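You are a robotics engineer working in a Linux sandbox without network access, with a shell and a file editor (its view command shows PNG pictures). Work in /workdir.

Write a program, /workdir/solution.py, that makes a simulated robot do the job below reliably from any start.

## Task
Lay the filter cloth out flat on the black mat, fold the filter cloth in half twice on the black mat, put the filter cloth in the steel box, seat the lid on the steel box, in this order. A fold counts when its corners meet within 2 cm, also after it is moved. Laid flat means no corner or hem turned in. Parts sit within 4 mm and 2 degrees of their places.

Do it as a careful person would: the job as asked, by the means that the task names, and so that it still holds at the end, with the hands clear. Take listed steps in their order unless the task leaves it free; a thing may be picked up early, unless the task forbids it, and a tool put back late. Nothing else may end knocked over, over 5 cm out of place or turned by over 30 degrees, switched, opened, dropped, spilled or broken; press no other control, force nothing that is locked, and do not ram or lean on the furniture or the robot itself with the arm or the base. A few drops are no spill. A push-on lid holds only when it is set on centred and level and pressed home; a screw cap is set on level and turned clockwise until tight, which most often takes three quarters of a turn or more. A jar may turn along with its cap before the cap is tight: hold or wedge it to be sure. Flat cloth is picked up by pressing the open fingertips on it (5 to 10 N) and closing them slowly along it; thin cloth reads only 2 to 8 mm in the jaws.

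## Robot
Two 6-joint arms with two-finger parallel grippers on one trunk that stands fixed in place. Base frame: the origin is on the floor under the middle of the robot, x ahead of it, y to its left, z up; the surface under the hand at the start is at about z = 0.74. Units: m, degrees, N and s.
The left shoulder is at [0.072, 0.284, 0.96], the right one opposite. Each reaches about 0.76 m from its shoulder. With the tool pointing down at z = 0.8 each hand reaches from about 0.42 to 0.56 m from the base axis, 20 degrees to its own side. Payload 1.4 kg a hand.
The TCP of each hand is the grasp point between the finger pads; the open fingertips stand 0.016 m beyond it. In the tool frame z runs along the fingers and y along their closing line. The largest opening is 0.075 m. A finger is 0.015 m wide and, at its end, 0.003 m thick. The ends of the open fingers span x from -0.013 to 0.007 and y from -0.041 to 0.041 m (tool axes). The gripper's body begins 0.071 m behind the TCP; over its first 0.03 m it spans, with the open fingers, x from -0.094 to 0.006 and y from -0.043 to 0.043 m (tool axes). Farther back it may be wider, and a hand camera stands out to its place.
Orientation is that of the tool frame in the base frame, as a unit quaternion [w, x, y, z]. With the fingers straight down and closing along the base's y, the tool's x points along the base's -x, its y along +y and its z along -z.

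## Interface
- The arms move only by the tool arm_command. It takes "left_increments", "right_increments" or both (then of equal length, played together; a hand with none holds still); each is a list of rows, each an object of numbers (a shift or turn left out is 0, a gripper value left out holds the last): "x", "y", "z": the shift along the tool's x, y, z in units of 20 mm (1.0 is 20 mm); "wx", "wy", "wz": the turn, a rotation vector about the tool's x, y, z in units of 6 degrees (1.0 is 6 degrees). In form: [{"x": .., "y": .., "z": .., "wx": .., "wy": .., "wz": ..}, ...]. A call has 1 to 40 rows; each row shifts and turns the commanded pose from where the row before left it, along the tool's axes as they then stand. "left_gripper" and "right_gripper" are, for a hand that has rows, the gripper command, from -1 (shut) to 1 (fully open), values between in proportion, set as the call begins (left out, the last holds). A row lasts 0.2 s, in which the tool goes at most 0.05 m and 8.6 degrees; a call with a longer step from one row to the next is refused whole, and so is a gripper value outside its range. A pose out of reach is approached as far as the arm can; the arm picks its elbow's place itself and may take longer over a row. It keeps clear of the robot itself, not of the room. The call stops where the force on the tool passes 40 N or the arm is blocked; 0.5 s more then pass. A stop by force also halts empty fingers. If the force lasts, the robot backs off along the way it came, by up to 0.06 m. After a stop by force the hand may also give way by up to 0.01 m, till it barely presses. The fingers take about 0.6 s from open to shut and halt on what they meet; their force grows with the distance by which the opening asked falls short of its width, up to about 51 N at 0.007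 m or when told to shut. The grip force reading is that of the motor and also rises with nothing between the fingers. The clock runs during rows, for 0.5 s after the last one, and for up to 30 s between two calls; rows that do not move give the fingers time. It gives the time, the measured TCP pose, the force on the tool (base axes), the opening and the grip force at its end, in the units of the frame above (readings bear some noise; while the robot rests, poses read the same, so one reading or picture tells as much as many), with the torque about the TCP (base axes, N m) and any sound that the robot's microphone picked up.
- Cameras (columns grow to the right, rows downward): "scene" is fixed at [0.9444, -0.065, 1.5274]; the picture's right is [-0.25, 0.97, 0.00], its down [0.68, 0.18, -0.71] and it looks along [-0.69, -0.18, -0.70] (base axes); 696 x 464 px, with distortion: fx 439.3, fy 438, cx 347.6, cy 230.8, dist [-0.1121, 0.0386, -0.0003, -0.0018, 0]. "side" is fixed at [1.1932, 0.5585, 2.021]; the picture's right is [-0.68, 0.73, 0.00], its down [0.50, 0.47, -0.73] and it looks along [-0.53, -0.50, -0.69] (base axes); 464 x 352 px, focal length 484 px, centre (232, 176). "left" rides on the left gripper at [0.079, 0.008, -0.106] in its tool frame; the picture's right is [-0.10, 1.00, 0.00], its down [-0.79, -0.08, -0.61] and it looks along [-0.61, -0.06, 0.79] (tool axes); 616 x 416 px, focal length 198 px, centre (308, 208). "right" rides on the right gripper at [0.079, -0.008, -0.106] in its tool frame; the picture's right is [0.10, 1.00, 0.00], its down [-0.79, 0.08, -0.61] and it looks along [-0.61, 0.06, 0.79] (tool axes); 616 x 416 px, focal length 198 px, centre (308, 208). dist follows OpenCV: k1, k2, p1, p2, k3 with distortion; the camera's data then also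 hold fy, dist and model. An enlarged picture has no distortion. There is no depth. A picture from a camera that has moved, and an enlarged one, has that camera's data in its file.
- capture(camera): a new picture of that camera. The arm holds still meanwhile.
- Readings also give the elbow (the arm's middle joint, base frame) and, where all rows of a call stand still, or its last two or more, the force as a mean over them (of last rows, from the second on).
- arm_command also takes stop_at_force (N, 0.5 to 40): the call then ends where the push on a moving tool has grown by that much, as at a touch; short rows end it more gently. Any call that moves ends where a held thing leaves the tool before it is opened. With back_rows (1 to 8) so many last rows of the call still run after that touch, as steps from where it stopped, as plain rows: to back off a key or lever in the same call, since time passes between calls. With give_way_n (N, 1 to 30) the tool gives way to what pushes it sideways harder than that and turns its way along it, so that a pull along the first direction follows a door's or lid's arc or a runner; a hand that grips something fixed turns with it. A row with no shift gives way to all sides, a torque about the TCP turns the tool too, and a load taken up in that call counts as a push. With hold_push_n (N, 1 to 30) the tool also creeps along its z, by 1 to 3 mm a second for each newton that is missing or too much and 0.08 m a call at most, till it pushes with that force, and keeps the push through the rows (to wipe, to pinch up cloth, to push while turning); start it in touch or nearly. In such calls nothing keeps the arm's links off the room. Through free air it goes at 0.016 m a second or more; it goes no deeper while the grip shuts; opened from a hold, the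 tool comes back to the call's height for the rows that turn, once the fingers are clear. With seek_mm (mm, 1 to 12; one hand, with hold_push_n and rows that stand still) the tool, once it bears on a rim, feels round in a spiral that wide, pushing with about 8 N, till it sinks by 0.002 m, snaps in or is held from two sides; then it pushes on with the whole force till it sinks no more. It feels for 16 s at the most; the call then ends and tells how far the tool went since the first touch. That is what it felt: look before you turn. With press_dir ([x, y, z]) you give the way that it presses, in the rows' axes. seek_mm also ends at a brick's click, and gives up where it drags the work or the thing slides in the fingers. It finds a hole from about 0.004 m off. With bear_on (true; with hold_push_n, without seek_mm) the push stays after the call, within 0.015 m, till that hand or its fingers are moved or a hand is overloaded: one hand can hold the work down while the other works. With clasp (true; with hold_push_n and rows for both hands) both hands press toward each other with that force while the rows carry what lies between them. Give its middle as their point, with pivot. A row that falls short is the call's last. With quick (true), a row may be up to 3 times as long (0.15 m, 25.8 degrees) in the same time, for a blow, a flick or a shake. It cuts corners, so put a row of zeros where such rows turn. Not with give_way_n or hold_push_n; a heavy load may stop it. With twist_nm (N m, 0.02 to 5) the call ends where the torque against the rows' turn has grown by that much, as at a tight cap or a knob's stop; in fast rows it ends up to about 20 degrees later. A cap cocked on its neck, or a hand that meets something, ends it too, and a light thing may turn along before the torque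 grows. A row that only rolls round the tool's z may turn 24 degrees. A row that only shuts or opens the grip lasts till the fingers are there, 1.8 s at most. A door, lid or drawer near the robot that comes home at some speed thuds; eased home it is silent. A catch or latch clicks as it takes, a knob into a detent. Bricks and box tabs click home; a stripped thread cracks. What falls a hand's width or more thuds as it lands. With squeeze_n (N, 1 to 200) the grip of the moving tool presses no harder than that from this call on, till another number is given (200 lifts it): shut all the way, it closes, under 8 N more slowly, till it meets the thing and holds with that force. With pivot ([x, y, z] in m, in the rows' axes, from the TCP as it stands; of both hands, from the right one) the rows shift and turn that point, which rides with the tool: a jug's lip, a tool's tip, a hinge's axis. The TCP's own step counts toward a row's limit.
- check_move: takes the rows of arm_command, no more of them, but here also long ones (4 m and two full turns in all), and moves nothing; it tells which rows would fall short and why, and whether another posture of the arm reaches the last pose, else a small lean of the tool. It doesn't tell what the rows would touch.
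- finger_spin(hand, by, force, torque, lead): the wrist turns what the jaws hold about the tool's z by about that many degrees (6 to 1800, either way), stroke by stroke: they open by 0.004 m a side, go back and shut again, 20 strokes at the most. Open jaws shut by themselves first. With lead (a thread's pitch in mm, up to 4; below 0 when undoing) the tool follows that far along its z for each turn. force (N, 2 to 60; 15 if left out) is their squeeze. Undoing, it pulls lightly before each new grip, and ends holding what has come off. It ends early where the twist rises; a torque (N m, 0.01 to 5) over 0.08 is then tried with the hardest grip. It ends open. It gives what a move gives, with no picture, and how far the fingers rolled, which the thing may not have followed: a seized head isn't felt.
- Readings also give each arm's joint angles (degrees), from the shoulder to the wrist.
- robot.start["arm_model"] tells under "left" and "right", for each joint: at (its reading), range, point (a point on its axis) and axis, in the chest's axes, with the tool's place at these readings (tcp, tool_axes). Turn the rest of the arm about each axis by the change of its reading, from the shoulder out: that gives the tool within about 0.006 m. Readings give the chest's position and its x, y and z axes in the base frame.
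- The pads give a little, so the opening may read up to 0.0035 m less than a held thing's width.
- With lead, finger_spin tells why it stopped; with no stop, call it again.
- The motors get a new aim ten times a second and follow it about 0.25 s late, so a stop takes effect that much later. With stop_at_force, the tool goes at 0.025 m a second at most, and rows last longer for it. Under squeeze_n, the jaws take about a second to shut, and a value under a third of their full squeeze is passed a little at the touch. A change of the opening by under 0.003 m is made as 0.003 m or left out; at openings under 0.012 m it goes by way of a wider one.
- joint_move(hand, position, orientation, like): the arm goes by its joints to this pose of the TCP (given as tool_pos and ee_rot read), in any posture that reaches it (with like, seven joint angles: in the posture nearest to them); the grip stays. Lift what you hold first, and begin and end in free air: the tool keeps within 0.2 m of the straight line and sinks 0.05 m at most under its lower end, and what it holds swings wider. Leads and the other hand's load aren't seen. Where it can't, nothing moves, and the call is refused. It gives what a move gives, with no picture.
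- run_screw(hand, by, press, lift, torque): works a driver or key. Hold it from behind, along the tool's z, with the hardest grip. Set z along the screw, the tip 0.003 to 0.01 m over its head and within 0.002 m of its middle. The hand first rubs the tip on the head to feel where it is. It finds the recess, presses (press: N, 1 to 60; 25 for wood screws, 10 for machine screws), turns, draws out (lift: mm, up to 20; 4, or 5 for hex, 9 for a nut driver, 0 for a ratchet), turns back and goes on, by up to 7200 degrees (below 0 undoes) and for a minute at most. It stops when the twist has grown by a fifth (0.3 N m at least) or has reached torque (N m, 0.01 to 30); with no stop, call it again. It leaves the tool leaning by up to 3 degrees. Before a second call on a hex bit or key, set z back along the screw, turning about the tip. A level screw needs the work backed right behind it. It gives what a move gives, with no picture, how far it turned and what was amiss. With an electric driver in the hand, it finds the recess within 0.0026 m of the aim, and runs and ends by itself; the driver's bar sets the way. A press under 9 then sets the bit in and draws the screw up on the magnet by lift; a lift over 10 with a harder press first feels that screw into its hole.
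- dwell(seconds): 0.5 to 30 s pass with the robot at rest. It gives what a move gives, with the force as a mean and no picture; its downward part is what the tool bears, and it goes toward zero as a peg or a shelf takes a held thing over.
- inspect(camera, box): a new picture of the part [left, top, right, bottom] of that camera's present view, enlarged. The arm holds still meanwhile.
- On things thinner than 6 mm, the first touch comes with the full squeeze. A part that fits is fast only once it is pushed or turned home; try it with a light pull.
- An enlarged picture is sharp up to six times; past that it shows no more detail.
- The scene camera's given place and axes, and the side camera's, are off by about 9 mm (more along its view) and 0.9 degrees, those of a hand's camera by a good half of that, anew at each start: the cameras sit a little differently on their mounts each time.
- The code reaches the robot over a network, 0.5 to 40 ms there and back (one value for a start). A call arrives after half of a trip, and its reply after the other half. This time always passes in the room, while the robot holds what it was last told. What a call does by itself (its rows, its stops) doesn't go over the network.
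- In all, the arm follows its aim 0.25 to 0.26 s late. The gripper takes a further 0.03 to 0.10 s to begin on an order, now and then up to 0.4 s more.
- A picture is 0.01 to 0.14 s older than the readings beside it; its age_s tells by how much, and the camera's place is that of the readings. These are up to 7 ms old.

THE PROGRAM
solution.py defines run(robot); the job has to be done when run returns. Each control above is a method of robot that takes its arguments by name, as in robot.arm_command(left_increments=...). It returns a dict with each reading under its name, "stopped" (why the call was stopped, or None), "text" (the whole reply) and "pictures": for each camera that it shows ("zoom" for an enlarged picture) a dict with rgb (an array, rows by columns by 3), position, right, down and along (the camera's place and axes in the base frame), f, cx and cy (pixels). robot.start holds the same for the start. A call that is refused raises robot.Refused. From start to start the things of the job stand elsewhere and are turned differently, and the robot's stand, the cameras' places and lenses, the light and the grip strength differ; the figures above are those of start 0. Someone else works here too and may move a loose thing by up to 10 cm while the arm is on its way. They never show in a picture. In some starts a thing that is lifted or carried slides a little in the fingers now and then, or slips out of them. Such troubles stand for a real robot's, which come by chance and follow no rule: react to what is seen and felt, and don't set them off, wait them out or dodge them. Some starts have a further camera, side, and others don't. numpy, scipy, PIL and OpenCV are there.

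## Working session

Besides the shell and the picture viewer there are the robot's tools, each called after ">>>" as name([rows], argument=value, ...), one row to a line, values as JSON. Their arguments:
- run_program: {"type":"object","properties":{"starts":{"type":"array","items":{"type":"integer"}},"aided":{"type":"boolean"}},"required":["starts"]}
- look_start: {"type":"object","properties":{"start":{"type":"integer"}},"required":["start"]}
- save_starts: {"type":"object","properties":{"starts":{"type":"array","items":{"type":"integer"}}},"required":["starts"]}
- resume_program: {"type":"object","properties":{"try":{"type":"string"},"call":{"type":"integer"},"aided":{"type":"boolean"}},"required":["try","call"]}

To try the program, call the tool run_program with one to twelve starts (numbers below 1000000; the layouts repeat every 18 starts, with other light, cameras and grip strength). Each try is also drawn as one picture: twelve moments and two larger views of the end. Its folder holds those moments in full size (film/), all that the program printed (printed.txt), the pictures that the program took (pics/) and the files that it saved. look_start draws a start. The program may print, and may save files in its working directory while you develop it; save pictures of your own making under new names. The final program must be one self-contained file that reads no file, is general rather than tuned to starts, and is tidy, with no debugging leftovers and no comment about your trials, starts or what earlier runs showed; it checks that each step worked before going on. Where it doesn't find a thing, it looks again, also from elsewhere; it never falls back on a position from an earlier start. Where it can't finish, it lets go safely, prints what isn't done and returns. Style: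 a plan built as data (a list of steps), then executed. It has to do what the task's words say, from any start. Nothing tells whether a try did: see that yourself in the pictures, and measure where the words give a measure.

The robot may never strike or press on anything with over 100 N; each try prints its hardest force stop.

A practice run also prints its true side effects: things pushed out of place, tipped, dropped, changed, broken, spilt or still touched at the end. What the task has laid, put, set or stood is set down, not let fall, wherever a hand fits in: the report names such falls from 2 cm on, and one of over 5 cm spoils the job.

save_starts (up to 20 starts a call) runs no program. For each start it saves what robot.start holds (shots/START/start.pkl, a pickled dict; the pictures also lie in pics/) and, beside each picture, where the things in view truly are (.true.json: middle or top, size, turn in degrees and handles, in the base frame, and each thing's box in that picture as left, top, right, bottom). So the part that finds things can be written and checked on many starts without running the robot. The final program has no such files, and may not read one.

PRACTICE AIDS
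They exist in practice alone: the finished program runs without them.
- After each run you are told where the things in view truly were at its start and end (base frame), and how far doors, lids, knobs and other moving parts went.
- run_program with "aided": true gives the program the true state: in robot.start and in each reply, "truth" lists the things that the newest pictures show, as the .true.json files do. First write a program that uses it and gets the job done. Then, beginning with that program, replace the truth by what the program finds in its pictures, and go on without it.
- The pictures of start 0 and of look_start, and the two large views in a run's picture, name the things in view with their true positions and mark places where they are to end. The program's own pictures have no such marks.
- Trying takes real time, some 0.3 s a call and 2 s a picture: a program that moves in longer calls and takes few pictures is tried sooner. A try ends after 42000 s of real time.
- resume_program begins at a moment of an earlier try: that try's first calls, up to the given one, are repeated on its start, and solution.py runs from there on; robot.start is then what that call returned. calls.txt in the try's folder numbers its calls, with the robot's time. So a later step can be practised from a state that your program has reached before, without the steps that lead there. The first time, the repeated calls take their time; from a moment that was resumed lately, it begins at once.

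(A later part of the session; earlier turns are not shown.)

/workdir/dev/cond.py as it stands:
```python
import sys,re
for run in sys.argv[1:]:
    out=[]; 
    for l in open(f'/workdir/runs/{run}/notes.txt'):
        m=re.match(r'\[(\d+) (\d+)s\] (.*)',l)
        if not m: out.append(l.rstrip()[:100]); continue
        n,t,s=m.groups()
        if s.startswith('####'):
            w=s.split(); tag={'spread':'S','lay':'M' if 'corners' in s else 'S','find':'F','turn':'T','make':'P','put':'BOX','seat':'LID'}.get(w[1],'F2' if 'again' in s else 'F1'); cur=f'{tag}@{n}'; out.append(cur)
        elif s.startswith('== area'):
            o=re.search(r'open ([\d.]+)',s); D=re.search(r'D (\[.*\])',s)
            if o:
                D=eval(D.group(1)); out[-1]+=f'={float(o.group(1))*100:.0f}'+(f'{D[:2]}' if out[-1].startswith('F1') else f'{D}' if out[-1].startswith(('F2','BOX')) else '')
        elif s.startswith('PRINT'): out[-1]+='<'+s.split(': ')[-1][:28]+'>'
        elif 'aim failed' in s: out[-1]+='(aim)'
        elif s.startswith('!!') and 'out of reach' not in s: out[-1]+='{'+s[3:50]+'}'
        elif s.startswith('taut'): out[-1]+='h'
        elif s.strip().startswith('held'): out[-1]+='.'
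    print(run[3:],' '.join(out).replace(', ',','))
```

```bash
cd /workdir; cat src/h_cloth_steps.py
```

```text
# ---------------------------------------------------------------- spreading

LAYING = ((0.3, 0.295, 85, -35), (0.2, 0.19, 70, -5), (0.11, 0.09, 45, 20), (0.05, 0.035, 20, 40), (0, 0.014, 0, 50))
STRAIGHTENING = ((0.008, 0.035, 20), (0.045, 0.075, 40), (0.09, 0.085, 40), (0.045, 0.072, 40), (0.01, 0.036, 40),
                 (0, 0.022, 40))
SHOVELLING = ((0.03, 0.04, -30), (0.03, 0.004, -30), (-0.03, 0.004, -30), (-0.04, 0.03, -30))


class Site:
    """Where the cloth is to lie: its middle, and the way that leads from its near hem to its far one."""

    def __init__(self, middle, ahead):
        self.middle, self.ahead, self.left = np.array(middle), direction(ahead), left_of(direction(ahead))

    def xy(self, ahead, left=0.0):
        return self.middle + ahead * self.ahead + left * self.left


def choose_site(rig):
    between = (rig.left.foot + rig.right.foot)[:2] / 2
    near, rightmost = (between[0] + 0.245, 0.012) if between[0] > -0.45 else (-0.205, 0.025)
    return Site((near + CLOTH_SIDE / 2, np.clip(between[1], rightmost, 0.03)), 0.0)


class Hold:
    """A corner in the jaws, and how the hand must turn to lay the cloth ahead of it on the site."""

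    def __init__(self, scoop, toward, site):
        self.scoop, self.hand, self.hem = scoop, scoop.hand, scoop.hem(toward)
        self.yaw = heading(toward) - self.hem + wrap(heading(-side_of(self.hand) * site.left) - heading(toward))
        self.flips = direction(heading(scoop.bisector) + self.yaw) @ site.ahead < 0

    def joints(self, tip, share, steep, bend, guess):
        """For the cloth turned so far to the site, falling away ahead so steeply and bent so at the fingertips."""
        over, bend = (np.pi - steep, -bend) if self.flips else (steep, bend)
        yaw = share * self.yaw
        return self.hand.reach(tip, self.scoop.carrying(self.hem, yaw, over, bend), guess,
                               np.r_[direction(self.hem + yaw), 0])

    def strain(self, site):
        """How far the wrist would fall short of keeping the hem untwisted."""
        lying = self.scoop.facing + self.yaw - self.flips * side_of(self.hand) * np.pi / 2
        hanging = lying + side_of(self.hand) * np.pi / 4
        rolls = [facing - self.hand.outward(site.xy(ahead, side_of(self.hand) * 0.14))
                 for facing, ahead in ((hanging, 0.2), (lying, -0.15))]
        return sum((max(abs(roll) - rad(112), 0) / rad(60)) ** 2 for roll in rolls)


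def best_pair(job, corners, limit):
    """The cheapest scoops of two corners, by the left hand and the right, that keep the arms apart."""
    def cost(hold):
        return hold.scoop.cost + min(hold.strain(job.site), 2.5) + 2 * (nearly_open and not hold.flips)

    nearly_open = job.cloth.area > 0.7 * CLOTH_SIDE ** 2
    choices = [[(cost(Hold(s, other.xy - corner.xy, job.site)), s) for s in scoop_options(hand, corner)]
               for hand, corner, other in zip(job.rig.hands, corners, corners[::-1])]
    pairs = sorted(((a + b, s, t) for a, s in choices[0] for b, t in choices[1]), key=lambda pair: pair[0])
    return next(((cost, [s, t]) for cost, s, t in pairs if cost < limit and gap_between(s.balls, t.balls) > 0.03),
                (np.inf, None))


def shunning(corner, shunned):
    return sum(cost for xy, cost in shunned if norm(corner.xy - xy) < 0.03)


def choose_hem(job):
    """Scoops for the two pointed places of the outline that most likely span a whole hem."""
    def corner_cost(corner):
        return min(corner.doubt, 12) / 4 + min(corner.blunt / 0.012, 1) + shunning(corner, job.shunned)

    outline = job.cloth
    pairs = [(corner_cost(a) + corner_cost(b) + abs(norm(a.xy - b.xy) - CLOTH_SIDE + 0.01) / 0.04
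              + min(outline.bulge(a.xy, b.xy) / 0.03, 2), a, b)
             for a, b in permutations(outline.corners, 2)
             if norm(a.xy - b.xy) > 0.18 and unit(a.xy - b.xy) @ job.site.left > -0.35]
    best = (np.inf, None)
    for cost, *corners in sorted(pairs, key=lambda pair: pair[0]):
        extra, scoops = best_pair(job, corners, 2 * (best[0] - cost)) if cost < best[0] else (0, None)
        if scoops:
            best = (cost + extra / 2, scoops)
    note('hem cost', float(best[0]))
    return best[1]


def choose_corner(rig, outline, shunned):
    """A scoop, by the left hand if it can, of the place of the outline that is most likely a corner."""
    options = [(min(corner.doubt, 30) / 3 + scoop.cost + 4 * (hand is rig.right) + 2 * shunning(corner, shunned), scoop)
               for corner in outline.corners for hand in rig.hands for scoop in scoop_options(hand, corner)[:1]]
    return [min(options, key=lambda option: option[0])[1]] if options else None


def trail_out(rig, site, hand):
    """Hang the cloth by one corner and trail it over the mat, which brings its other corners out."""
    side = side_of(hand)
    start, end = site.xy(0.14, 0.02 - 0.17 * side), site.xy(-0.11, 0.03 + 0.16 * side)
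    facing = hand.outward(site.middle)
    rise = [upright(hand, at((hand.tip[:2] + start) / 2, 0.28)), upright(hand, at(start, 0.46), facing)]
    fall = [upright(hand, at(start + share * (end - start), height), facing)
            for share, height in ((0.14, 0.39), (0.8, 0.09), (1, 0.012))]
    if rig.line({hand: rise}, speed=0.25) and rig.line({hand: fall}, speed=0.18):
        let_go(rig, [hand], 0.03)


def hang_and_lay(rig, site, scoops):
    """Lift the cloth by two places, draw it taut, and lay it out toward the robot; how the hands hold it."""
    left, right = rig.hands
    holds = [Hold(s, t.xy - s.xy, site) for s, t in (scoops, scoops[::-1])]
    middle, across = (left.tip + right.tip)[:2] / 2, (left.tip - right.tip)[:2]
    swing, span = wrap(heading(site.left) - heading(across)), norm(across)
    front = max(0.01 - CLOTH_SIDE / 2, 0.033 - MAT_HALF[0] - site.middle @ site.ahead)
    top = site.xy(front + 0.34)

    def lead(stops, **options):
        routes = {hand: [hand.q] for hand in rig.hands}
        for xy, width, height, share, steep, bend in stops:
            way = direction(heading(across) + share * swing)
            for hold in holds:
                tip = at(xy + side_of(hold.hand) * width / 2 * way, height)
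                routes[hold.hand].append(hold.joints(tip, share, steep(hold), bend(hold), routes[hold.hand][-1]))
        if not rig.line({hand: route[1:] for hand, route in routes.items()}, **options):
            raise Failed('a corner was lost on the way')

    def rising(share):
        return (lambda hold: np.pi / 2 * (2 - share if hold.flips else share),
                lambda hold: (1 - share) * np.pi / 2 * (-1 if hold.flips else 1) - share * rad(45))

    def fixed(steep, bend):
        return lambda hold: rad(steep), lambda hold: rad(bend)

    lead([(middle + share ** 2 * (top - middle), max(0.96 * span, share * 0.2), 0.02 + 0.32 * share ** 0.7, share,
           *rising(share ** 0.6)) for share in (0.1, 0.25, 0.5, 0.75, 1)], speed=0.22)
    for _ in range(8):
        span = norm(left.tip - right.tip)
        lead([(top, span + 0.03, 0.34, 1, *rising(1))], speed=0.05)
        if norm(left.tip - right.tip) < span + 0.018:
            break
    span = norm(left.tip - right.tip)
    note('taut', float(span), 'flips', [h.flips for h in holds], [round(np.degrees(h.yaw)) for h in holds])
    aside = np.array([max(-0.13 - site.xy(front)[0], 0.02), 0.035]) * (span > CLOTH_SIDE + 0.035)
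    lead([(site.xy(front + ahead) + aside * (1 - ahead / 0.3), span + 0.008, height, 1, *fixed(steep, bend))
          for ahead, height, steep, bend in LAYING], speed=0.16)
    stage('laid', scoops)
    return holds


def flaw(outline, site):
    """How far the outline is from the whole square lying on the mat; under 1, no hem is turned in."""
    if outline.area < 0.8 * CLOTH_SIDE ** 2:
        return np.inf
    quad = outline.quad(site.ahead)
    sides = [(a.xy, b.xy) for a, b in zip(quad, quad[1:] + quad[:1])]
    note('quad', 'sides', np.array([norm(a - b) for a, b in sides]), 'bulge', np.array([outline.bulge(a, b, 0.03) for a, b in sides]), 'blunt', np.array([c.blunt for c in quad]), 'angle', [round(np.degrees(c.angle)) for c in quad])
    return max([(1 - outline.area / CLOTH_SIDE ** 2) / 0.04]
               + [max(c.blunt / 0.036, (np.abs(c.xy) - MAT_HALF).max() / 0.015) for c in quad]
               + [max((CLOTH_SIDE - norm(a - b)) / 0.016, outline.bulge(a, b, 0.03) / 0.012) for a, b in sides])


def missing_tip(job, corner):
    """How much of the corner's tip is missing, judged by how wide it ends in enlarged pictures."""
    rig, spot, missing = job.rig, [at(corner.xy + 0.025 * corner.inward)], []
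    for view in [rig.zoom(view, spot, 0.065) for view in job.views[:2]] + rig.fixed_views(spot, 0.065):
        points = cloth_outline([view]).points - corner.xy
        points = points[norm(points, axis=1) < 0.035]
        if len(points) > 30:
            depth, aside = points @ corner.inward, points @ left_of(corner.inward)
            missing.append(np.mean([np.ptp(aside[depth < depth.min() + cut]) / 2 - cut for cut in (0.002, 0.004, 0.006)]))
    stage_tip(job, corner, missing)
    return np.median(missing) if missing and corner.blunt < 0.016 else corner.blunt


def turned_tips(job):
    """The corners of the open cloth whose tips stand up or are turned in, the near ones first."""
    if job.tips is None:
        quad = job.cloth.quad(job.site.ahead)
        missing = [missing_tip(job, corner) for corner in quad]
        tips = [corner.xy + part * corner.inward for corner, part in zip(quad, missing)]
        job.limpness += np.clip(norm(tips[1] - tips[3]) - norm(tips[0] - tips[2]), -0.015, 0.015)
        note('  limpness', np.array([norm(tips[1] - tips[3]) - norm(tips[0] - tips[2]), job.limpness]))
        slack = 0.0003 * job.tries[flatten_tips]
        job.tips = [quad[k] for k, allowed in ((0, 0.0052), (3, 0.0052), (1, 0.0062), (2, 0.0062)) if missing[k] > allowed + slack]
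    return job.tips


def lies_open(job):
    return flaw(job.cloth, job.site) < min(0.8 + 0.05 * job.tries[spread_cloth], 1.3)


def lies_flat(job):
    return lies_open(job) and not turned_tips(job)


def lay_by(job, scoops):
    """Take the cloth by these two places and lay it out, noting which diagonal is limp; whether it could be taken."""
    rig, site = job.rig, job.site
    if not take(rig, scoops, 0.035):
        return False
    spot = scoops[0].xy - job.cloth.middle
    job.limpness *= -np.sign((spot @ site.ahead) * (spot @ site.left)) * (job.cloth.area > 0.9 * CLOTH_SIDE ** 2)
    doubled = [hold for hold in hang_and_lay(rig, site, scoops) if hold.hand.width > DOUBLED]
    job.limpness += sum(0.008 * side_of(hold.hand) for hold in doubled)
    job.tucked, job.shovelled = [hold.hand.tip[:2] for hold in doubled if not hold.flips], False
    job.shunned = [(hand.tip[:2], 1.0) for hand in rig.hands]
    let_go(rig, rig.hands)
    return True


def spread_cloth(job):
    """One round of spreading: lay the cloth out by a hem or, where none shows, trail it out by a corner."""
    rig, site, outline = job.rig, job.site, job.cloth
    if not len(outline.points):
        raise Failed('the cloth is not in view')
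    heap = outline.area < 0.035 and np.ptp(outline.points, axis=0).max() < 0.27 or outline.middle[1] > 0.2
    stuck = job.lays >= 3 and outline.area < 0.9 * CLOTH_SIDE ** 2
    scoops = not heap and not stuck and choose_hem(job) or choose_corner(rig, outline, job.shunned)
    if not scoops or job.misses >= 3:
        hand, job.shunned, job.lays, job.misses = pinch_anywhere(rig, outline), [], 0, 0
        return hand and trail_out(rig, site, hand)
    if len(scoops) == 2 and lay_by(job, scoops):
        job.lays, job.misses = job.lays + 1, 0
    elif len(scoops) == 1 and take(rig, scoops, 0.035):
        trail_out(rig, site, scoops[0].hand)
        job.shunned, job.lays, job.misses = [], 0, 0
    else:
        job.shunned, job.misses = job.shunned + [(scoop.xy, 3.0) for scoop in scoops], job.misses + 1


def straighten_tip(job, corner):
    """Scoop up a tip that is turned up and in, let the cloth's weight bend it back, and lay it down again."""
    rig = job.rig
    options = [scoop for hand in rig.hands for scoop in scoop_options(hand, corner, kind=TipScoop)]
    scoop = min(options, key=lambda scoop: scoop.cost, default=None)
    if not scoop or not take(rig, [scoop], 0.025):
        job.tucked.append(corner.xy)
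        raise Failed('the tip cannot be taken')
    doubled = scoop.hand.width > DOUBLED
    rig.line({scoop.hand: scoop.lifting(STRAIGHTENING)}, speed=0.12)
    stage('mended', [scoop])
    let_go(rig, [scoop.hand])
    if doubled and job.shovelled:
        job.tucked.append(corner.xy)
    elif doubled:
        job.shovelled = True
        stage_snap('before shovel', scoop.hand)
        rig.line({scoop.hand: scoop.lifting(SHOVELLING)}, speed=0.07, openings={scoop.hand: 0.0})


def turn_over(job):
    """Lay the open cloth out anew by its far corners."""
    scoops = best_pair(job, job.cloth.quad(job.site.ahead)[1:3], np.inf)[1] or choose_hem(job)
    if not scoops or not lay_by(job, scoops):
        raise Failed('the cloth cannot be turned over')


def flatten_tips(job):
    """Straighten a near tip; one that is far or tucked under is got at by turning the cloth over."""
    for corner in turned_tips(job):
        near = (corner.xy - job.cloth.middle) @ job.site.ahead < 0
        if near and all(norm(corner.xy - xy) > 0.06 for xy in job.tucked):
            return straighten_tip(job, corner)
    return turn_over(job)


# ---------------------------------------------------------------- folding

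End = namedtuple('End', 'xy inward')
HANG_HEIGHT = 0.178
SAGGING = np.array([1, 1.06])
TRAILING = ((0.235, 0.168, -5, 45), (0.195, 0.147, -5, 40), (0.14, 0.125, -5, 40), (0.08, 0.08, -5, 45),
            (0.025, 0.03, 0, 48), (0, 0.012, 0, 50))


def line_ends(job, along):
    """The two ends of the printed line that halves the cloth and runs about that way, the one behind first."""
    middle, _, angle = cv2.minAreaRect(np.float32(job.cloth.points))
    along = direction(heading(along) + wrap(rad(angle) - heading(along), np.pi / 2))
    half = np.ptp(job.cloth.points @ along) / 2
    places = [printed_line(job.views, middle - half * way, way, (0.02, 0.06), LAYER, 0.025) for way in (along, -along)]
    if any(xy is None for xy in places):
        raise Failed('the line to fold on does not show')
    along = unit(places[1] - places[0])
    return [End(job.cloth.crossing(xy, along), way) for xy, way in zip(places, (along, -along))]


def line_pinch(hand, end, ahead, tilt):
    """A pinch of this end of the line, the fingers pointing ahead by this tilt at least; or None."""
    options = scoop_options(hand, end, 1, (tilt,), (0,), LinePinch)
    return next((pinch for pinch in options if direction(pinch.facing) @ ahead > 0), None)


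def lead_line(rig, grips, way, stops, speed):
    """Lead the pinches through stops that give each its place, its height and how far it points against the way."""
    routes = {grip.hand: [grip.hand.q] for grip in grips}
    for stop in stops:
        for grip, (xy, height, trailing) in zip(grips, stop):
            axes = tipped(way, rad(trailing)) @ about_z(wrap(heading(way) - heading(grip.inward), np.pi)) @ grip.axes
            routes[grip.hand].append(grip.hand.reach(at(xy, height), axes, routes[grip.hand][-1], np.r_[left_of(way), 0]))
    went = rig.line({hand: route[1:] for hand, route in routes.items()}, speed)
    if not went and len(stops) > 1 or min(hand.width for hand in routes) < HOLDING:
        raise Failed('the cloth was lost on the way')


def folding_place(job):
    """Where the middle of the cloth is to lie once folded: ahead between the arms, and clear of the box."""
    site, between = job.site, (job.rig.left.foot + job.rig.right.foot)[:2] / 2
    clear = np.clip(0.333 - (between - job.box.middle) @ site.left, 0, 0.05)
    return site.xy(-0.003, (between - site.middle) @ site.left + clear)


def line_grips(job):
    """For each side that the cloth can be laid down toward: its cost, that side, and the near and the far pinch."""
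    rig, ahead, place = job.rig, job.site.ahead, folding_place(job)
    near_end, far_end = line_ends(job, ahead)
    plans = []
    for hand in rig.hands:
        grips = [line_pinch(rig.other(hand), near_end, ahead, 6), line_pinch(hand, far_end, ahead, 36)]
        cost = norm(far_end.xy - hand.foot[:2]) + 2 * norm(place - hand.foot[:2]) - 10 * firm_side(job, side_of(hand))
        plans += [(cost, side_of(hand), grips)] if all(grips) else []
    return sorted(plans, key=lambda plan: plan[0])


def firm_side(job, side):
    """Whether the near corner on this side lies on the firm diagonal, whose tips do not tuck under when scooped."""
    return side * stage_limpness(job) <= 0


def lies_ready(job):
    """Whether the cloth lies flat, and so that the first fold can bring a firm corner lowest."""
    if not lies_flat(job):
        return False
    with suppress(Failed):
        return job.tries[turn_over] >= 2 or any(firm_side(job, side) for _, side, _ in line_grips(job))
    return True


def draw_top_layer(rig, grip, way):
    """Draw the top layer toward the fold with the fingertips, for it comes to lie too far out where they stood upright."""
    hand, drag = grip.hand, stage_drag()
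    start = hand.pose(hand.goal)[0][:2] - 0.035 * way + 0.012 * grip.bisector
    axes = hand.pose()[1]
    stops = [hand.reach(at(start + along * way, height), axes, hand.q)
             for along, height in ((0.03, 0.04), (0, 0.03), (0, 0.0), (drag, 0.0), (drag, 0.035))]
    rig.grip({hand: 0.018 for hand in rig.hands}, rows=2)
    rig.line({hand: stops[:2]}, speed=0.12)
    stage_snap('before drag', hand)
    rig.line({hand: stops[2:3]}, speed=0.05, loads={hand: hand.bearing(-PRESS_FORCE * UP)})
    note('   pressed', hand.tip - at(start))
    rig.line({hand: stops[3:4]}, speed=0.02, loads={hand: hand.bearing(-PRESS_FORCE * UP)})
    note('   dragged', hand.tip - at(start), way)
    rig.line({hand: stops[4:]}, speed=0.08)


def fold_once(job):
    """Lift the cloth by its middle line, so that both halves hang from it, and lay them down on one side."""
    rig, ahead, plans = job.rig, job.site.ahead, line_grips(job)
    if not plans:
        raise Failed('the line is out of reach')
    _, side, (near, far) = plans[0]
    grips, way, job.hem_side, job.setbacks = [near, far], side * job.site.left, -side, 0
    note('  limp', np.array([job.limpness, stage_limpness(job)]), 'hem', job.hem_side, 'plans', len(plans))
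    if not take(rig, [far], 0.015):
        raise Failed('the line cannot be taken')
    lead_line(rig, [far], way, [[(far.pinch, 0.02, 40)]], 0.1)
    if not take(rig, [near], 0.015):
        raise Failed('the line cannot be taken')
    start = np.array([near.pinch, far.pinch])
    end = folding_place(job) + CLOTH_SIDE / 4 * way
    halves = np.outer([-0.5, 0.5], ahead)
    top = end - TRAILING[0][0] * way + norm(start[1] - start[0]) * halves
    lead_line(rig, grips, way, [zip(start + share * (top - start), rise * HANG_HEIGHT * SAGGING, (-12, 42))
                                for share, rise in ((0.05, 0.4), (0.25, 0.8), (0.5, 1), (0.9, 1))], 0.16)
    lead_line(rig, grips, way, [zip(top + 0.02 * halves, TRAILING[0][1] * SAGGING, TRAILING[0][2:])], 0.05)
    span = (far.hand.tip - near.hand.tip)[:2] @ ahead + 0.004
    note('  span', np.array([norm(start[1] - start[0]), span]))
    stage('hanging', grips, 0.17)
    lead_line(rig, grips, way, [zip(end - back * way + span * halves, height * SAGGING, trailing)
                                for back, height, *trailing in TRAILING[1:]], 0.12)
    stage('laid', grips, 0.17)
    let_go(rig, [far.hand])
    draw_top_layer(rig, near, way)


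FOLD_ARC = ((0.03, 0.09), (0.11, 0.22), (0.3, 0.35), (0.5, 0.39), (0.68, 0.33), (0.83, 0.2), (0.95, 0.06), (1, 0))


def fold_route(scoop, other, goal, arc=FOLD_ARC):
    """Joint angles that carry a scooped corner over onto the goal, and how badly the arm manages that."""
    hand, hem = scoop.hand, scoop.hem(other.xy - scoop.xy)
    along = direction(hem)
    held = scoop.pinch - scoop.xy - 0.004 * scoop.inward
    start, end = scoop.xy + held, goal - held + 2 * (held @ along) * along
    route, strain = [scoop.q], 0.0
    for share, rise in arc:
        tip = at(start + share * (end - start), 0.015 + rise * norm(end - start))
        over = np.pi - 2 * np.arctan2(rise, share)
        relief = turn([0, scoop.tilt * (0.35 * np.sin(over) + 0.3 * over / np.pi), 0])
        axes = scoop.carrying(hem, 0, over, np.pi / 2 - over * 135 / 180) @ relief
        route.append(hand.reach(tip, axes, route[-1], np.r_[along, 0]))
        place, actual = hand.pose(route[-1])
        strain = max(strain, norm(place - tip) / 0.002 + norm((axes.T - actual.T) @ np.r_[along, 0]) / 0.3)
    return route[1:], strain + norm(turn_vector(axes.T @ actual)) / rad(30)


def plan_fold(rig, corners, goals):
    """The cost and the scoops, by the left hand and the right, that best carry the corners onto the goals."""
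    choices = []
    for hand, corner, other, goal in zip(rig.hands, corners, corners[::-1], goals):
        choices.append([])
        for scoop in scoop_options(hand, corner, 2, (0, 24), (0,)):
            route, strain = fold_route(scoop, other, goal, FOLD_ARC[1::2])
            stops = np.array([scoop.pose(HOVER), scoop.q] + route)
            between = interp1d(range(len(stops)), stops, axis=0)(np.linspace(0, len(stops) - 1, 2 * len(stops) - 1))
            choices[-1].append((scoop.cost + strain, scoop, [hand.balls(q) for q in between]))
    plans = [(a + b + max(0.03 - min(map(gap_between, left_balls, right_balls)), 0) / 0.005, [s, t])
             for a, s, left_balls in choices[0] for b, t, right_balls in choices[1]]
    return min(plans, key=lambda plan: plan[0], default=(np.inf, None))


def fold_again(job):
    """Scoop up the two far corners and carry them over onto the near ones."""
    rig = job.rig
    near_left, far_left, far_right, near_right = job.cloth.quad(job.site.ahead)
    goals = [corner.xy + 0.002 * corner.inward - 0.003 * job.site.ahead for corner in (near_left, near_right)]
    cost, scoops = plan_fold(rig, (far_left, far_right), goals)
    note('fold plan', float(cost), *goals)
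    if not scoops:
        raise Failed('the corners are out of reach')
    loose = scoops[job.hem_side < 0]
    loose.thinnest = DOUBLED
    if not take(rig, scoops, 0.02):
        raise Failed('the corners cannot be taken')
    routes = {s.hand: fold_route(s, t, goal)[0] for s, t, goal in zip(scoops, scoops[::-1], goals)}
    lifted = rig.line({hand: route[:2] for hand, route in routes.items()}, speed=0.12)
    if not lifted or left_behind(rig, loose, 0.085):
        lay_back(rig, scoops)
        raise Spoilt('a layer was left behind')
    if not rig.line({hand: route[2:] for hand, route in routes.items()}, speed=0.12):
        raise Spoilt('a corner was lost on the way')
    rig.settle(rig.hands)
    stage_fold('end', scoops)
    let_go(rig, rig.hands)


def has_shape(outline, short, long):
    """Whether the outline fills a rectangle with these sides; a flap that is off makes it wider or leaves it gaps."""
    if not len(outline.points):
        return False
    sides = sorted(cv2.minAreaRect(np.float32(outline.points))[1])
    note('shape', np.array(sides), 'fill', outline.area / (short * long))
    return sides[0] < short + 0.012 and sides[1] < 1.04 * long + 0.009 and outline.area > 0.84 * short * long


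def folded_once(job):
    return job.setbacks < 3 and has_shape(job.cloth, CLOTH_SIDE / 2, CLOTH_SIDE)


def folded_twice(job):
    return job.setbacks < 3 and has_shape(job.cloth, CLOTH_SIDE / 2, CLOTH_SIDE / 2)
```

```bash
cd /workdir; cat src/i_box.py; cat src/f_cloth_vision.py; python3 dev/cond.py $(ls runs|grep ^035)
```

```text
# ---------------------------------------------------------------- into the box

BOX_LIFTING = ((0.008, 0.03, 5), (0.03, 0.06, 10))
BOX_HANGING = ((0.1, 0.14, 30), (0.16, 0.235, 40), (0.16, 0.27, 20))
BOX_TRAILING = ((0.165, 0.27), (0.15, 0.2), (0.07, 0.135), (0.02, 0.07), (0, 0.025))


def box_cloth(job):
    """Scoop up the four loose corners together, hang the cloth by them, and trail it along the box's diagonal."""
    rig, box, hand = job.rig, job.box, job.rig.right
    corner = job.cloth.quad(job.site.ahead)[0 if job.hem_side > 0 else 3]
    options = [scoop for scoop in scoop_options(hand, corner, 4, (0,), (0,)) if direction(scoop.facing) @ job.site.ahead > 0]
    if not options or not take(rig, options[:1], 0.02):
        raise Failed('the folded cloth cannot be taken')
    scoop = options[0]
    if not rig.line({hand: scoop.lifting(BOX_LIFTING)}, speed=0.1) or left_behind(rig, scoop, 0.14):
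        lay_back(rig, [scoop])
        raise Spoilt('a layer was left behind')
    yaw = wrap(box.yaw + np.pi / 4 - heading(scoop.bisector), np.pi / 2)
    way = -direction(heading(scoop.bisector) + yaw)
    route = scoop.lifting(BOX_HANGING)
    for back, height in BOX_TRAILING:
        route.append(hand.reach(at(box.middle + (0.076 - back) * way, height),
                                tipped(way, rad(20)) @ about_z(yaw) @ scoop.axes, route[-1], np.r_[left_of(way), 0]))
    for part in (slice(0, 4), slice(4, None)):
        if not rig.line({hand: route[part]}, speed=0.14) or hand.width < HOLDING:
            raise Spoilt('the cloth was lost on the way')
        stage_fold(part.start, [scoop])
    let_go(rig, [hand], 0.022)


def boxed(job):
    """Whether the cloth shows in the box's opening, and nowhere outside it."""
    grid = Grid(job.box.middle - 0.2, job.box.middle + 0.2, 0.002)
    beyond = job.box.outside(grid.xy)
    shown = [grid.draw(view, cloth_pixels(view) & ~view.hidden, MAT_Z + BOX_RIM) > 0.5 for view in job.views]
    inside, outside = ([(cloth & part).sum() * grid.step ** 2 for cloth in shown] for part in (beyond < 0, beyond > 0.005))
    note('boxed', np.array(inside) * 10, np.array(outside) * 10)
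    return max(inside) > 0.008 and sorted(outside)[-2] < 0.0004


# ---------------------------------------------------------------- seeing the cloth

TABLE_GRID = Grid((-0.30, -0.47), (0.37, 0.50), 0.001)


def disc(radius):
    return cv2.getStructuringElement(cv2.MORPH_ELLIPSE, (2 * radius + 1,) * 2)


def largest_patch(mask):
    """The outline of the mask's largest patch as (row, column) cells, and the patch with its holes filled."""
    outlines = cv2.findContours(np.uint8(mask), cv2.RETR_EXTERNAL, cv2.CHAIN_APPROX_NONE)[0]
    filled = np.zeros(mask.shape, np.uint8)
    if not outlines:
        return np.zeros((0, 2)), filled > 0
    outline = max(outlines, key=cv2.contourArea)
    return outline[:, 0, ::-1], cv2.drawContours(filled, [outline], 0, 1, -1) > 0


def table_pixels(view):
    """Where the view shows the table top or what lies on it."""
    rows, columns = view.rgb.shape[:2]
    pixels = np.stack(np.meshgrid(np.arange(2, columns, 4), np.arange(2, rows, 4)), -1)
    xy = view.on_plane(pixels)[..., :2]
    on_table = (xy @ SIDE_NORMALS[:, :2].T < TABLE_SIDES + [-0.005, 0.03, 0.03, 0]).all(-1)
    return cv2.resize(np.uint8(on_table), (columns, rows), interpolation=cv2.INTER_NEAREST) > 0


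def cloth_pixels(view):
    """Where the view shows the cloth: bright, and of a hue that no blend of wood and grey has."""
    logs = np.log(cv2.GaussianBlur(view.rgb.astype(np.float32), (0, 0), 2.0) + 4)
    tint = logs[..., :2] - logs[..., 1:] - view.white
    hue, light = tint[..., 1] - 1.47 * tint[..., 0], view.logs[..., 1]
    usable = table_pixels(view) & (view.rgb[..., 2] < 246)
    plain = usable & (hue < 0.055)
    if plain.sum() > 2000:
        hue = hue - np.median(hue[plain])
    hued = usable & (hue > 0.045) & (tint[..., 1] > 0.08) & ((view.rgb[..., 0] < 248) | (tint[..., 1] < 0.25))
    sure = cv2.erode(np.uint8(hued), disc(4)) > 0
    if sure.sum() < 30:
        return np.zeros(light.shape, bool)
    level = np.percentile(light[sure], 60)
    dark = plain & (light < level - 0.5) & view.grey() & ~view.hidden
    floor = np.median(light[dark]) + 0.2 if dark.sum() > 2000 else level - 0.7
    core = cv2.morphologyEx(np.uint8(hued & (light > floor)), cv2.MORPH_OPEN, disc(2))
    rim = ((cv2.dilate(core, disc(3)) > 0) & (light > np.maximum(cv2.dilate(light, disc(3)) - 0.42, floor))
           & (view.tint()[..., 0] < 0.14) & (tint[..., 1] > 0.09))
    mask = np.uint8(rim | (cv2.erode(core, disc(3)) > 0))
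    return cv2.medianBlur(cv2.morphologyEx(mask, cv2.MORPH_CLOSE, disc(2)), 3) > 0


class Outline:
    """The cloth's outline on the mat's plane, as points a millimetre apart, counter-clockwise."""

    def __init__(self, mask):
        cells, self.mask = largest_patch(mask)
        self.area = self.mask.sum() * TABLE_GRID.step ** 2
        self.points = np.zeros((0, 2))
        if self.area > 5e-4:
            xy = gaussian_filter1d(TABLE_GRID.place(cells), 1.0, axis=0, mode='wrap')
            xy = xy if cv2.contourArea(np.float32(xy), True) > 0 else xy[::-1]
            along = np.r_[0, np.cumsum(norm(np.diff(xy, axis=0), axis=1))]
            self.points = np.stack([np.interp(np.arange(0, along[-1], 0.001), along, c) for c in xy.T], 1)
            self.middle = TABLE_GRID.place(np.argwhere(self.mask).mean(0))

    def peaks(self, arm, widest):
        """Where the outline, taken at this scale, turns left most sharply."""
        if len(self.points) < 4 * arm:
            return []
        ahead, behind = (unit(np.roll(self.points, -k, 0) - self.points) for k in (arm, -arm))
        angles = np.arctan2((left_of(ahead) * behind).sum(1), (ahead * behind).sum(1)) % (2 * np.pi)
        return np.flatnonzero((angles == minimum_filter1d(angles, arm, mode='wrap')) & (angles < widest))

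    def square_corner(self, index):
        """The corner that the sides round this point of the outline would make, were its tip not turned."""
        rough = Corner(np.roll(self.points, -index, 0), 36, 80, 0.03)
        return Corner(np.roll(self.points, -self.nearest(self.crossing(rough.xy, rough.inward)), 0), 27, 70, 0.02)

    @cached_property
    def corners(self):
        """The pointed places of the outline, and the square corners whose tips stand up or are turned in."""
        pointed = [Corner(np.roll(self.points, -k, 0), 4, 32, 0.001) for k in self.peaks(22, rad(135))]
        cropped = [self.square_corner(k) for k in self.peaks(55, rad(122))]
        corners = []
        for corner in sorted(pointed + [c for c in cropped if c.doubt < 7 and c.blunt > 0.003], key=lambda c: c.doubt):
            if all(norm(corner.xy - other.xy) > 0.03 for other in corners):
                corners.append(corner)
        return corners

    def nearest(self, xy):
        return int(norm(self.points - xy, axis=1).argmin())

    def crossing(self, xy, along):
        """The place nearest to xy where the outline crosses the line through it."""
        aside = np.abs((self.points - xy) @ left_of(along))
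        return self.points[(norm(self.points - xy, axis=1) + 10 * aside).argmin()]

    def bulge(self, start, end, skip=0.0):
        """How far the outline strays from the straight line between two of its places, the shorter way round."""
        first, last = sorted((self.nearest(start), self.nearest(end)))
        arc = min(self.points[first:last + 1], np.vstack([self.points[last:], self.points[:first + 1]]), key=len)
        middle = np.minimum(norm(arc - start, axis=1), norm(arc - end, axis=1)) >= skip
        return np.abs((arc[middle] - start) @ left_of(unit(end - start))).max(initial=0)

    def quad(self, ahead):
        """The outline's corners near-left, far-left, far-right and near-right, taking it for a rectangle."""
        if len(self.points) < 300:
            raise Failed('the cloth is not in view')
        ahead = direction(heading(ahead) + wrap(rad(cv2.minAreaRect(np.float32(self.points))[2]) - heading(ahead), np.pi / 2))
        return [self.square_corner((self.points @ (a * ahead + b * left_of(ahead))).argmax())
                for a, b in ((-1, 1), (1, 1), (1, -1), (-1, -1))]


class Corner:
    """A corner of an outline that starts there: where its sides meet, how much of its tip is missing, how sure it is."""

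    def __init__(self, points, first, last, missing):
        sides, anchors, wobble = [], [], 0
        for stretch in (points[first:last], points[-first:-last:-1]):
            anchor, way = stretch.mean(0), np.linalg.svd(stretch - stretch.mean(0))[2][0]
            wobble = max(wobble, np.abs((stretch - anchor) @ left_of(way)).max())
            sides.append(way * np.sign(way @ (stretch[-1] - stretch[0])))
            anchors.append(anchor)
        steps = np.linalg.lstsq(np.transpose([sides[0], -sides[1]]), anchors[1] - anchors[0], rcond=None)[0]
        crossing = anchors[0] + steps[0] * sides[0]
        self.inward = unit(sides[0] + sides[1])
        self.blunt = max(((np.vstack([points[:last], points[-last:]]) - crossing) @ self.inward).min(), 0)
        self.xy = crossing if self.blunt < missing + 0.003 else points[0]
        self.handle = self.xy + max((points[0] - self.xy) @ self.inward - 0.012, 0) * self.inward
        self.angle = np.arccos(np.clip(sides[0] @ sides[1], -1, 1))
        self.doubt = (((self.angle - np.pi / 2) / rad(12)) ** 2 + (max(self.blunt - missing, 0) / 0.0015) ** 2
                      + (wobble / 0.0015) ** 2 + missing / 0.01)


def cloth_outline(views):
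    """The outline of what some view shows as cloth and no view shows as bare."""
    cloth, bare = False, False
    for view in views:
        pixels, light = cloth_pixels(view), view.logs[..., 1]
        pale = ~pixels & ~view.wood() & (light > (np.median(light[pixels]) - 0.3 if pixels.any() else np.inf))
        unknown = view.hidden | (cv2.dilate(cv2.erode(np.uint8(pale), disc(2)), disc(4)) > 0)
        shown = np.uint8(TABLE_GRID.draw(view, pixels, MAT_Z + 0.001) > 0.5)
        filled = largest_patch(cv2.morphologyEx(shown, cv2.MORPH_CLOSE, disc(9)))[1]
        cloth, bare = cloth | filled, bare | (TABLE_GRID.draw(view, ~unknown, MAT_Z + 0.001) > 0.9) & ~filled
    return Outline(cv2.morphologyEx(np.uint8(cloth & ~bare), cv2.MORPH_OPEN, disc(1)))


def printed_line(views, xy, along, stretch, height, reach):
    """The point abreast of xy on the line that is printed along this stretch from it; None if none shows."""
    across = np.arange(-reach - 0.006, reach + 0.006, 0.0005)
    spots = xy + np.linspace(*stretch, 17)[:, None, None] * along + across[:, None] * left_of(along)
    offsets = []
    for view in views:
        pixels = view.project(np.dstack([spots, np.full(spots.shape[:2], MAT_Z + height)]))
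        if view.inside(pixels).all() and not view.sample(np.uint8(view.hidden), pixels).any():
            blue = gaussian_filter1d(view.sample(view.logs[..., 2] - view.logs[..., 0], pixels).mean(0), 2)
            dip = np.minimum(blue[:-24], blue[24:]) - blue[12:-12]
            offsets += [across[12 + dip.argmax()]] if dip.max() > 0.012 else []
    return xy + np.median(offsets) * left_of(along) if offsets else None
_start55 F@12=28 S@26.=35 S@47..h=49 S@79..h=97 S@106..h=98 M@152..h=97 F1@198{stopped in row 3 (left hand): the held thing le}=50[14,17] F2@288..=26[13,15,25,25,27,29] BOX@324.<a layer was left behind>=26[9,11,16,22,25,27] S@350.=18 S@371.=16
_start56 F@12=27 S@26.=36 S@47..h=50 S@78..h=100 M@122.=100 F1@159=51[5,11] F2@213..=26[5,10,11,12,13,15] BOX@245.<a layer was left behind>=28[15,15,18,20,33,34] S@268.=30 S@289...h=59 S@332..h=99 T@379..h=99 F1@423{stopped in row 3 (left hand): the held thing le}=51[17,24]
_start57 F@12=27 P@26<the lid is not in the hand>=27 P@47=27 S@71.=41 S@92..h=98 S@120..h=98 S@148..h=99 T@192..h=100 F1@236=51[8,25] F2@290..=27[10,15,17,20,23,23] BOX@323.<a layer was left behind>=28[13,18,22,24,29,30] S@346.=22 S@367.=35 S@388..h=81
_start59 F@12=29 S@26.=37 S@47..h=62 S@78..h=98 M@123.=99 S@144....=99 S@206.....=98 S@269..h=95 S@302..h=86 S@334...=86
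_start60 F@12=29 P@26=29 S@50.=33 S@74..h=49 S@107{stopped in row 3 (left hand): the force on the }..{stopped in row 3 (left hand): the force on the }=50 S@140..h=50 S@168...{stopped in row 1 (left hand): the force on the }=50 S@211..h=90 S@241{stopped in row 3 (right hand): the force on the}....h=96 S@302..h=98 S@335..h=98 S@368...h=99
_start61 F@12=30 S@26.=38 S@47...h=57 S@94..{stopped in row 3 (right hand): the held thing l}..=58 S@148..h=99 M@192.=99 M@229.=100 F1@269{stopped in row 3 (right hand): the held thing l}=50[6,7] F2@351..=26[6,14,18,21,22,24] BOX@387.=25[6,17,18,19,21,21] LID@415=25
_start62 F@12=28 S@26.=35 S@47..h=90 S@76..h=99 T@121..h=98 M@167.=99 F1@204=51[7,14] F2@262..=27[11,15,19,20,21,23] BOX@297.=25[14,15,17,19,23,28] LID@325=25
_start63 F@12=33 S@26.=30 S@50..h=56 S@80..h=98 M@128.{stopped in row 3 (left hand): the force on the }=98 S@161..h=99 M@208.=90 S@237..=37 S@274..h=52 S@307..h=97 S@338..h=95 M@382.=97 M@419..h=99
_start64 F@12=27 S@26.=36 S@47..h=52 S@78{stopped in row 3 (left hand): the held thing le}...h=52 S@121..h=50 S@151.=26 S@172.=23 S@193.=25 S@214.=25 S@235.=40 S@256..h=91 S@286{stopped in row 15 (right hand): the arm was blo}=91 S@296..h=93 S@329..h=98
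_start66 F@12=28 S@26.=39 S@47..h=45 S@76..h=85 S@104..h=85 S@133.=53 S@156..h=63 S@184..h=97 F1@229=51[11,26] F2@279..=26[8,13,21,26,27,32] BOX@311.=23[12,13,14,17,27,28] LID@339=23
_start68 F@12=29 S@26.=40 S@50..h=51 S@82..h=100 M@129.=100 T@166..h=100 M@213.=100 F1@250=51[11,13] F2@304..=26[10,12,13,13,22,24] BOX@337.=27[6,8,8,18,18,25] LID@365=27
_start71 F@12=29 S@26.=38 S@50..h=47 S@78..h=92 S@109..h=99 M@153.=100 T@190..h=99 F1@237=51[6,12] F2@295..=26[11,12,13,16,21,23] BOX@328.<a layer was left behind>=28[18,18,20,20,35,36] S@354.=34 S@375...h=59 S@417...h=66
```

```bash
cd /workdir; cat dev/an60.py; cat dev/an73.py
```

```text
# corner history in layer order (NB NT FT FB), frame: out along the loose corner's diagonal, lateral (toward robot), z
import sys,re,numpy as np
np.set_printoptions(linewidth=220)
for run in sys.argv[1:]:
    tag=''; order=None; F=None; side=1; drag=''
    for l in open(f'/workdir/runs/{run}/notes.txt'):
        if '####' in l: tag=l.split('#### ')[1].strip(); continue
        m=re.search(r' limp .* hem (-?1)',l)
        if m:
            side=int(m[1]); near=F[:,0]<F[:,0].mean(); bottom=(F[:,1]-F[:,1].mean())*side<0
            order=[int(np.flatnonzero((near==a)&(bottom==b))[0]) for a,b in((1,1),(1,0),(0,0),(0,1))]
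            print('##',run,'flat z',F[order,2].astype(int),'nb'+'SW'[order[0]%2],'hem',side,'dD %.0f'%(np.linalg.norm((F[0]-F[2])[:2])-np.linalg.norm((F[1]-F[3])[:2])),l.split('limp')[1].split('hem')[0])
        m=re.search(r'DRAG (\S+)|(pressed|dragged) (\[.*?\])',l)
        if m: drag+=' '+(m[1] or m[3])
        m=re.search(r'LEFT pic(\d+) share (\S+) missed (\w+)',l)
        if m and (m[3]=='True' or float(m[2])>.085): print('     LEFT',m[1],m[2],m[3])
        m=re.search(r'(== area|snap \w+).*?(\[\[.*?\]\])',l)
        if not m: continue
        kind,C,n=m[1],np.array(eval(m[2]),float),l.split(']')[0][1:]
        if tag.startswith('fold the cloth in half ') and 'again' not in tag and order:
            print(f'  {n:9} F1  {kind[:9]:9} top-bottom (ahead,out,z) near',((C[order[1]]-C[order[0]])*[1,side,1]).astype(int),'far',((C[order[2]]-C[order[3]])*[1,side,1]).astype(int),'z',C[order,2].astype(int),drag if kind[0]=='=' else '')
            if kind[0]=='=': drag=''
        elif order and (tag.startswith('fold the cloth in half again') or tag.startswith('put') or tag.startswith('seat')) and kind[:6] not in('snap e','snap 4'):
            P=C[order]; u=np.array([-1,side])/2**.5; v=np.array([-1,-side])/2**.5; Q=P[:,:2]-P[:,:2].mean(0)
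            D=max(np.linalg.norm(a-b) for a in P for b in P); Dxy=max(np.linalg.norm((a-b)[:2]) for a in P for b in P)
            print(f'  {n:9}',{'f':'F2 ','p':'BOX','s':'LID'}[tag[0]],f'{kind:9}','out',(Q@u).round().astype(int),'lat',(Q@v).round().astype(int),'z',P[:,2].astype(int),f'D {D:.0f} xy {Dxy:.0f}')
        if kind[0]=='=': F=C
# F1 errors against the state before
import sys,re,numpy as np,glob
np.set_printoptions(linewidth=220)
R=[]
for f in sorted(sum((glob.glob(f'/workdir/runs/{p}*/notes.txt') for p in sys.argv[1:]),[])):
    prev=None; tag=''; info=[]
    for l in open(f):
        if '####' in l: tag=l.split('#### ')[1].strip(); info=[]
        m=re.search(r'   line ([lr]) (\[.*\])',l)
        if m: info=[i for i in info if i[0]!=m[1]]+[(m[1],eval(m[2])[1])]
        m=re.search(r'== area [\d.]+ open ([\d.]+).*?(\[\[.*?\]\])',l)
        if m:
            C=np.array(eval(m[2]),float); o=float(m[1])
            if prev and prev[0]>.96 and .47<o<.54 and 'again' not in tag and 'spread' not in tag:
                F=prev[1]; near=F[:,0]<F[:,0].mean(); side=np.sign(C[:,1].mean()-F[:,1].mean()) ; 
                hem=np.sign(C[:,1].mean()-F[:,1].mean())
                bottom=(F[:,1]-F[:,1].mean())*hem<0
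                try: order=[int(np.flatnonzero((near==a)&(bottom==b))[0]) for a,b in((1,1),(1,0),(0,0),(0,1))]
                except IndexError: continue
                sd=[np.mean([np.linalg.norm((F[k]-F[j%4])[:2]) for j in(k+1,k-1)]) for k in order]
                a=(C[order[0]]-C[order[1]])*[1,hem,1]; b=(C[order[3]]-C[order[2]])*[1,hem,1]
                if max(abs(a).max(),abs(b).max())<60: R.append((f.split("/")[3],hem,order[0]%2,sd,F[order,2],a,b,(round(np.linalg.norm((F[0]-F[2])[:2])),round(np.linalg.norm((F[1]-F[3])[:2])),F[order,2].astype(int).tolist(),[round(np.linalg.norm((C[order[i]]-C[order[j]])[:2])) for i,j in((0,3),(1,2))])))
            prev=(o,C)
for r in sorted(R,key=lambda r:r[1:3]): print(f'{r[0]:12} hem{r[1]:+.0f} nb{"SW"[r[2]]}',' '.join(f'{s:.0f}z{z:<2.0f}' if (i+r[2])%2 else '  .   ' for i,(s,z) in enumerate(zip(r[3],r[4]))),'bottom-top(ahead,out) near %3d %3d far %3d %3d'%(*r[5][:2],*r[6][:2]),r[7])
```

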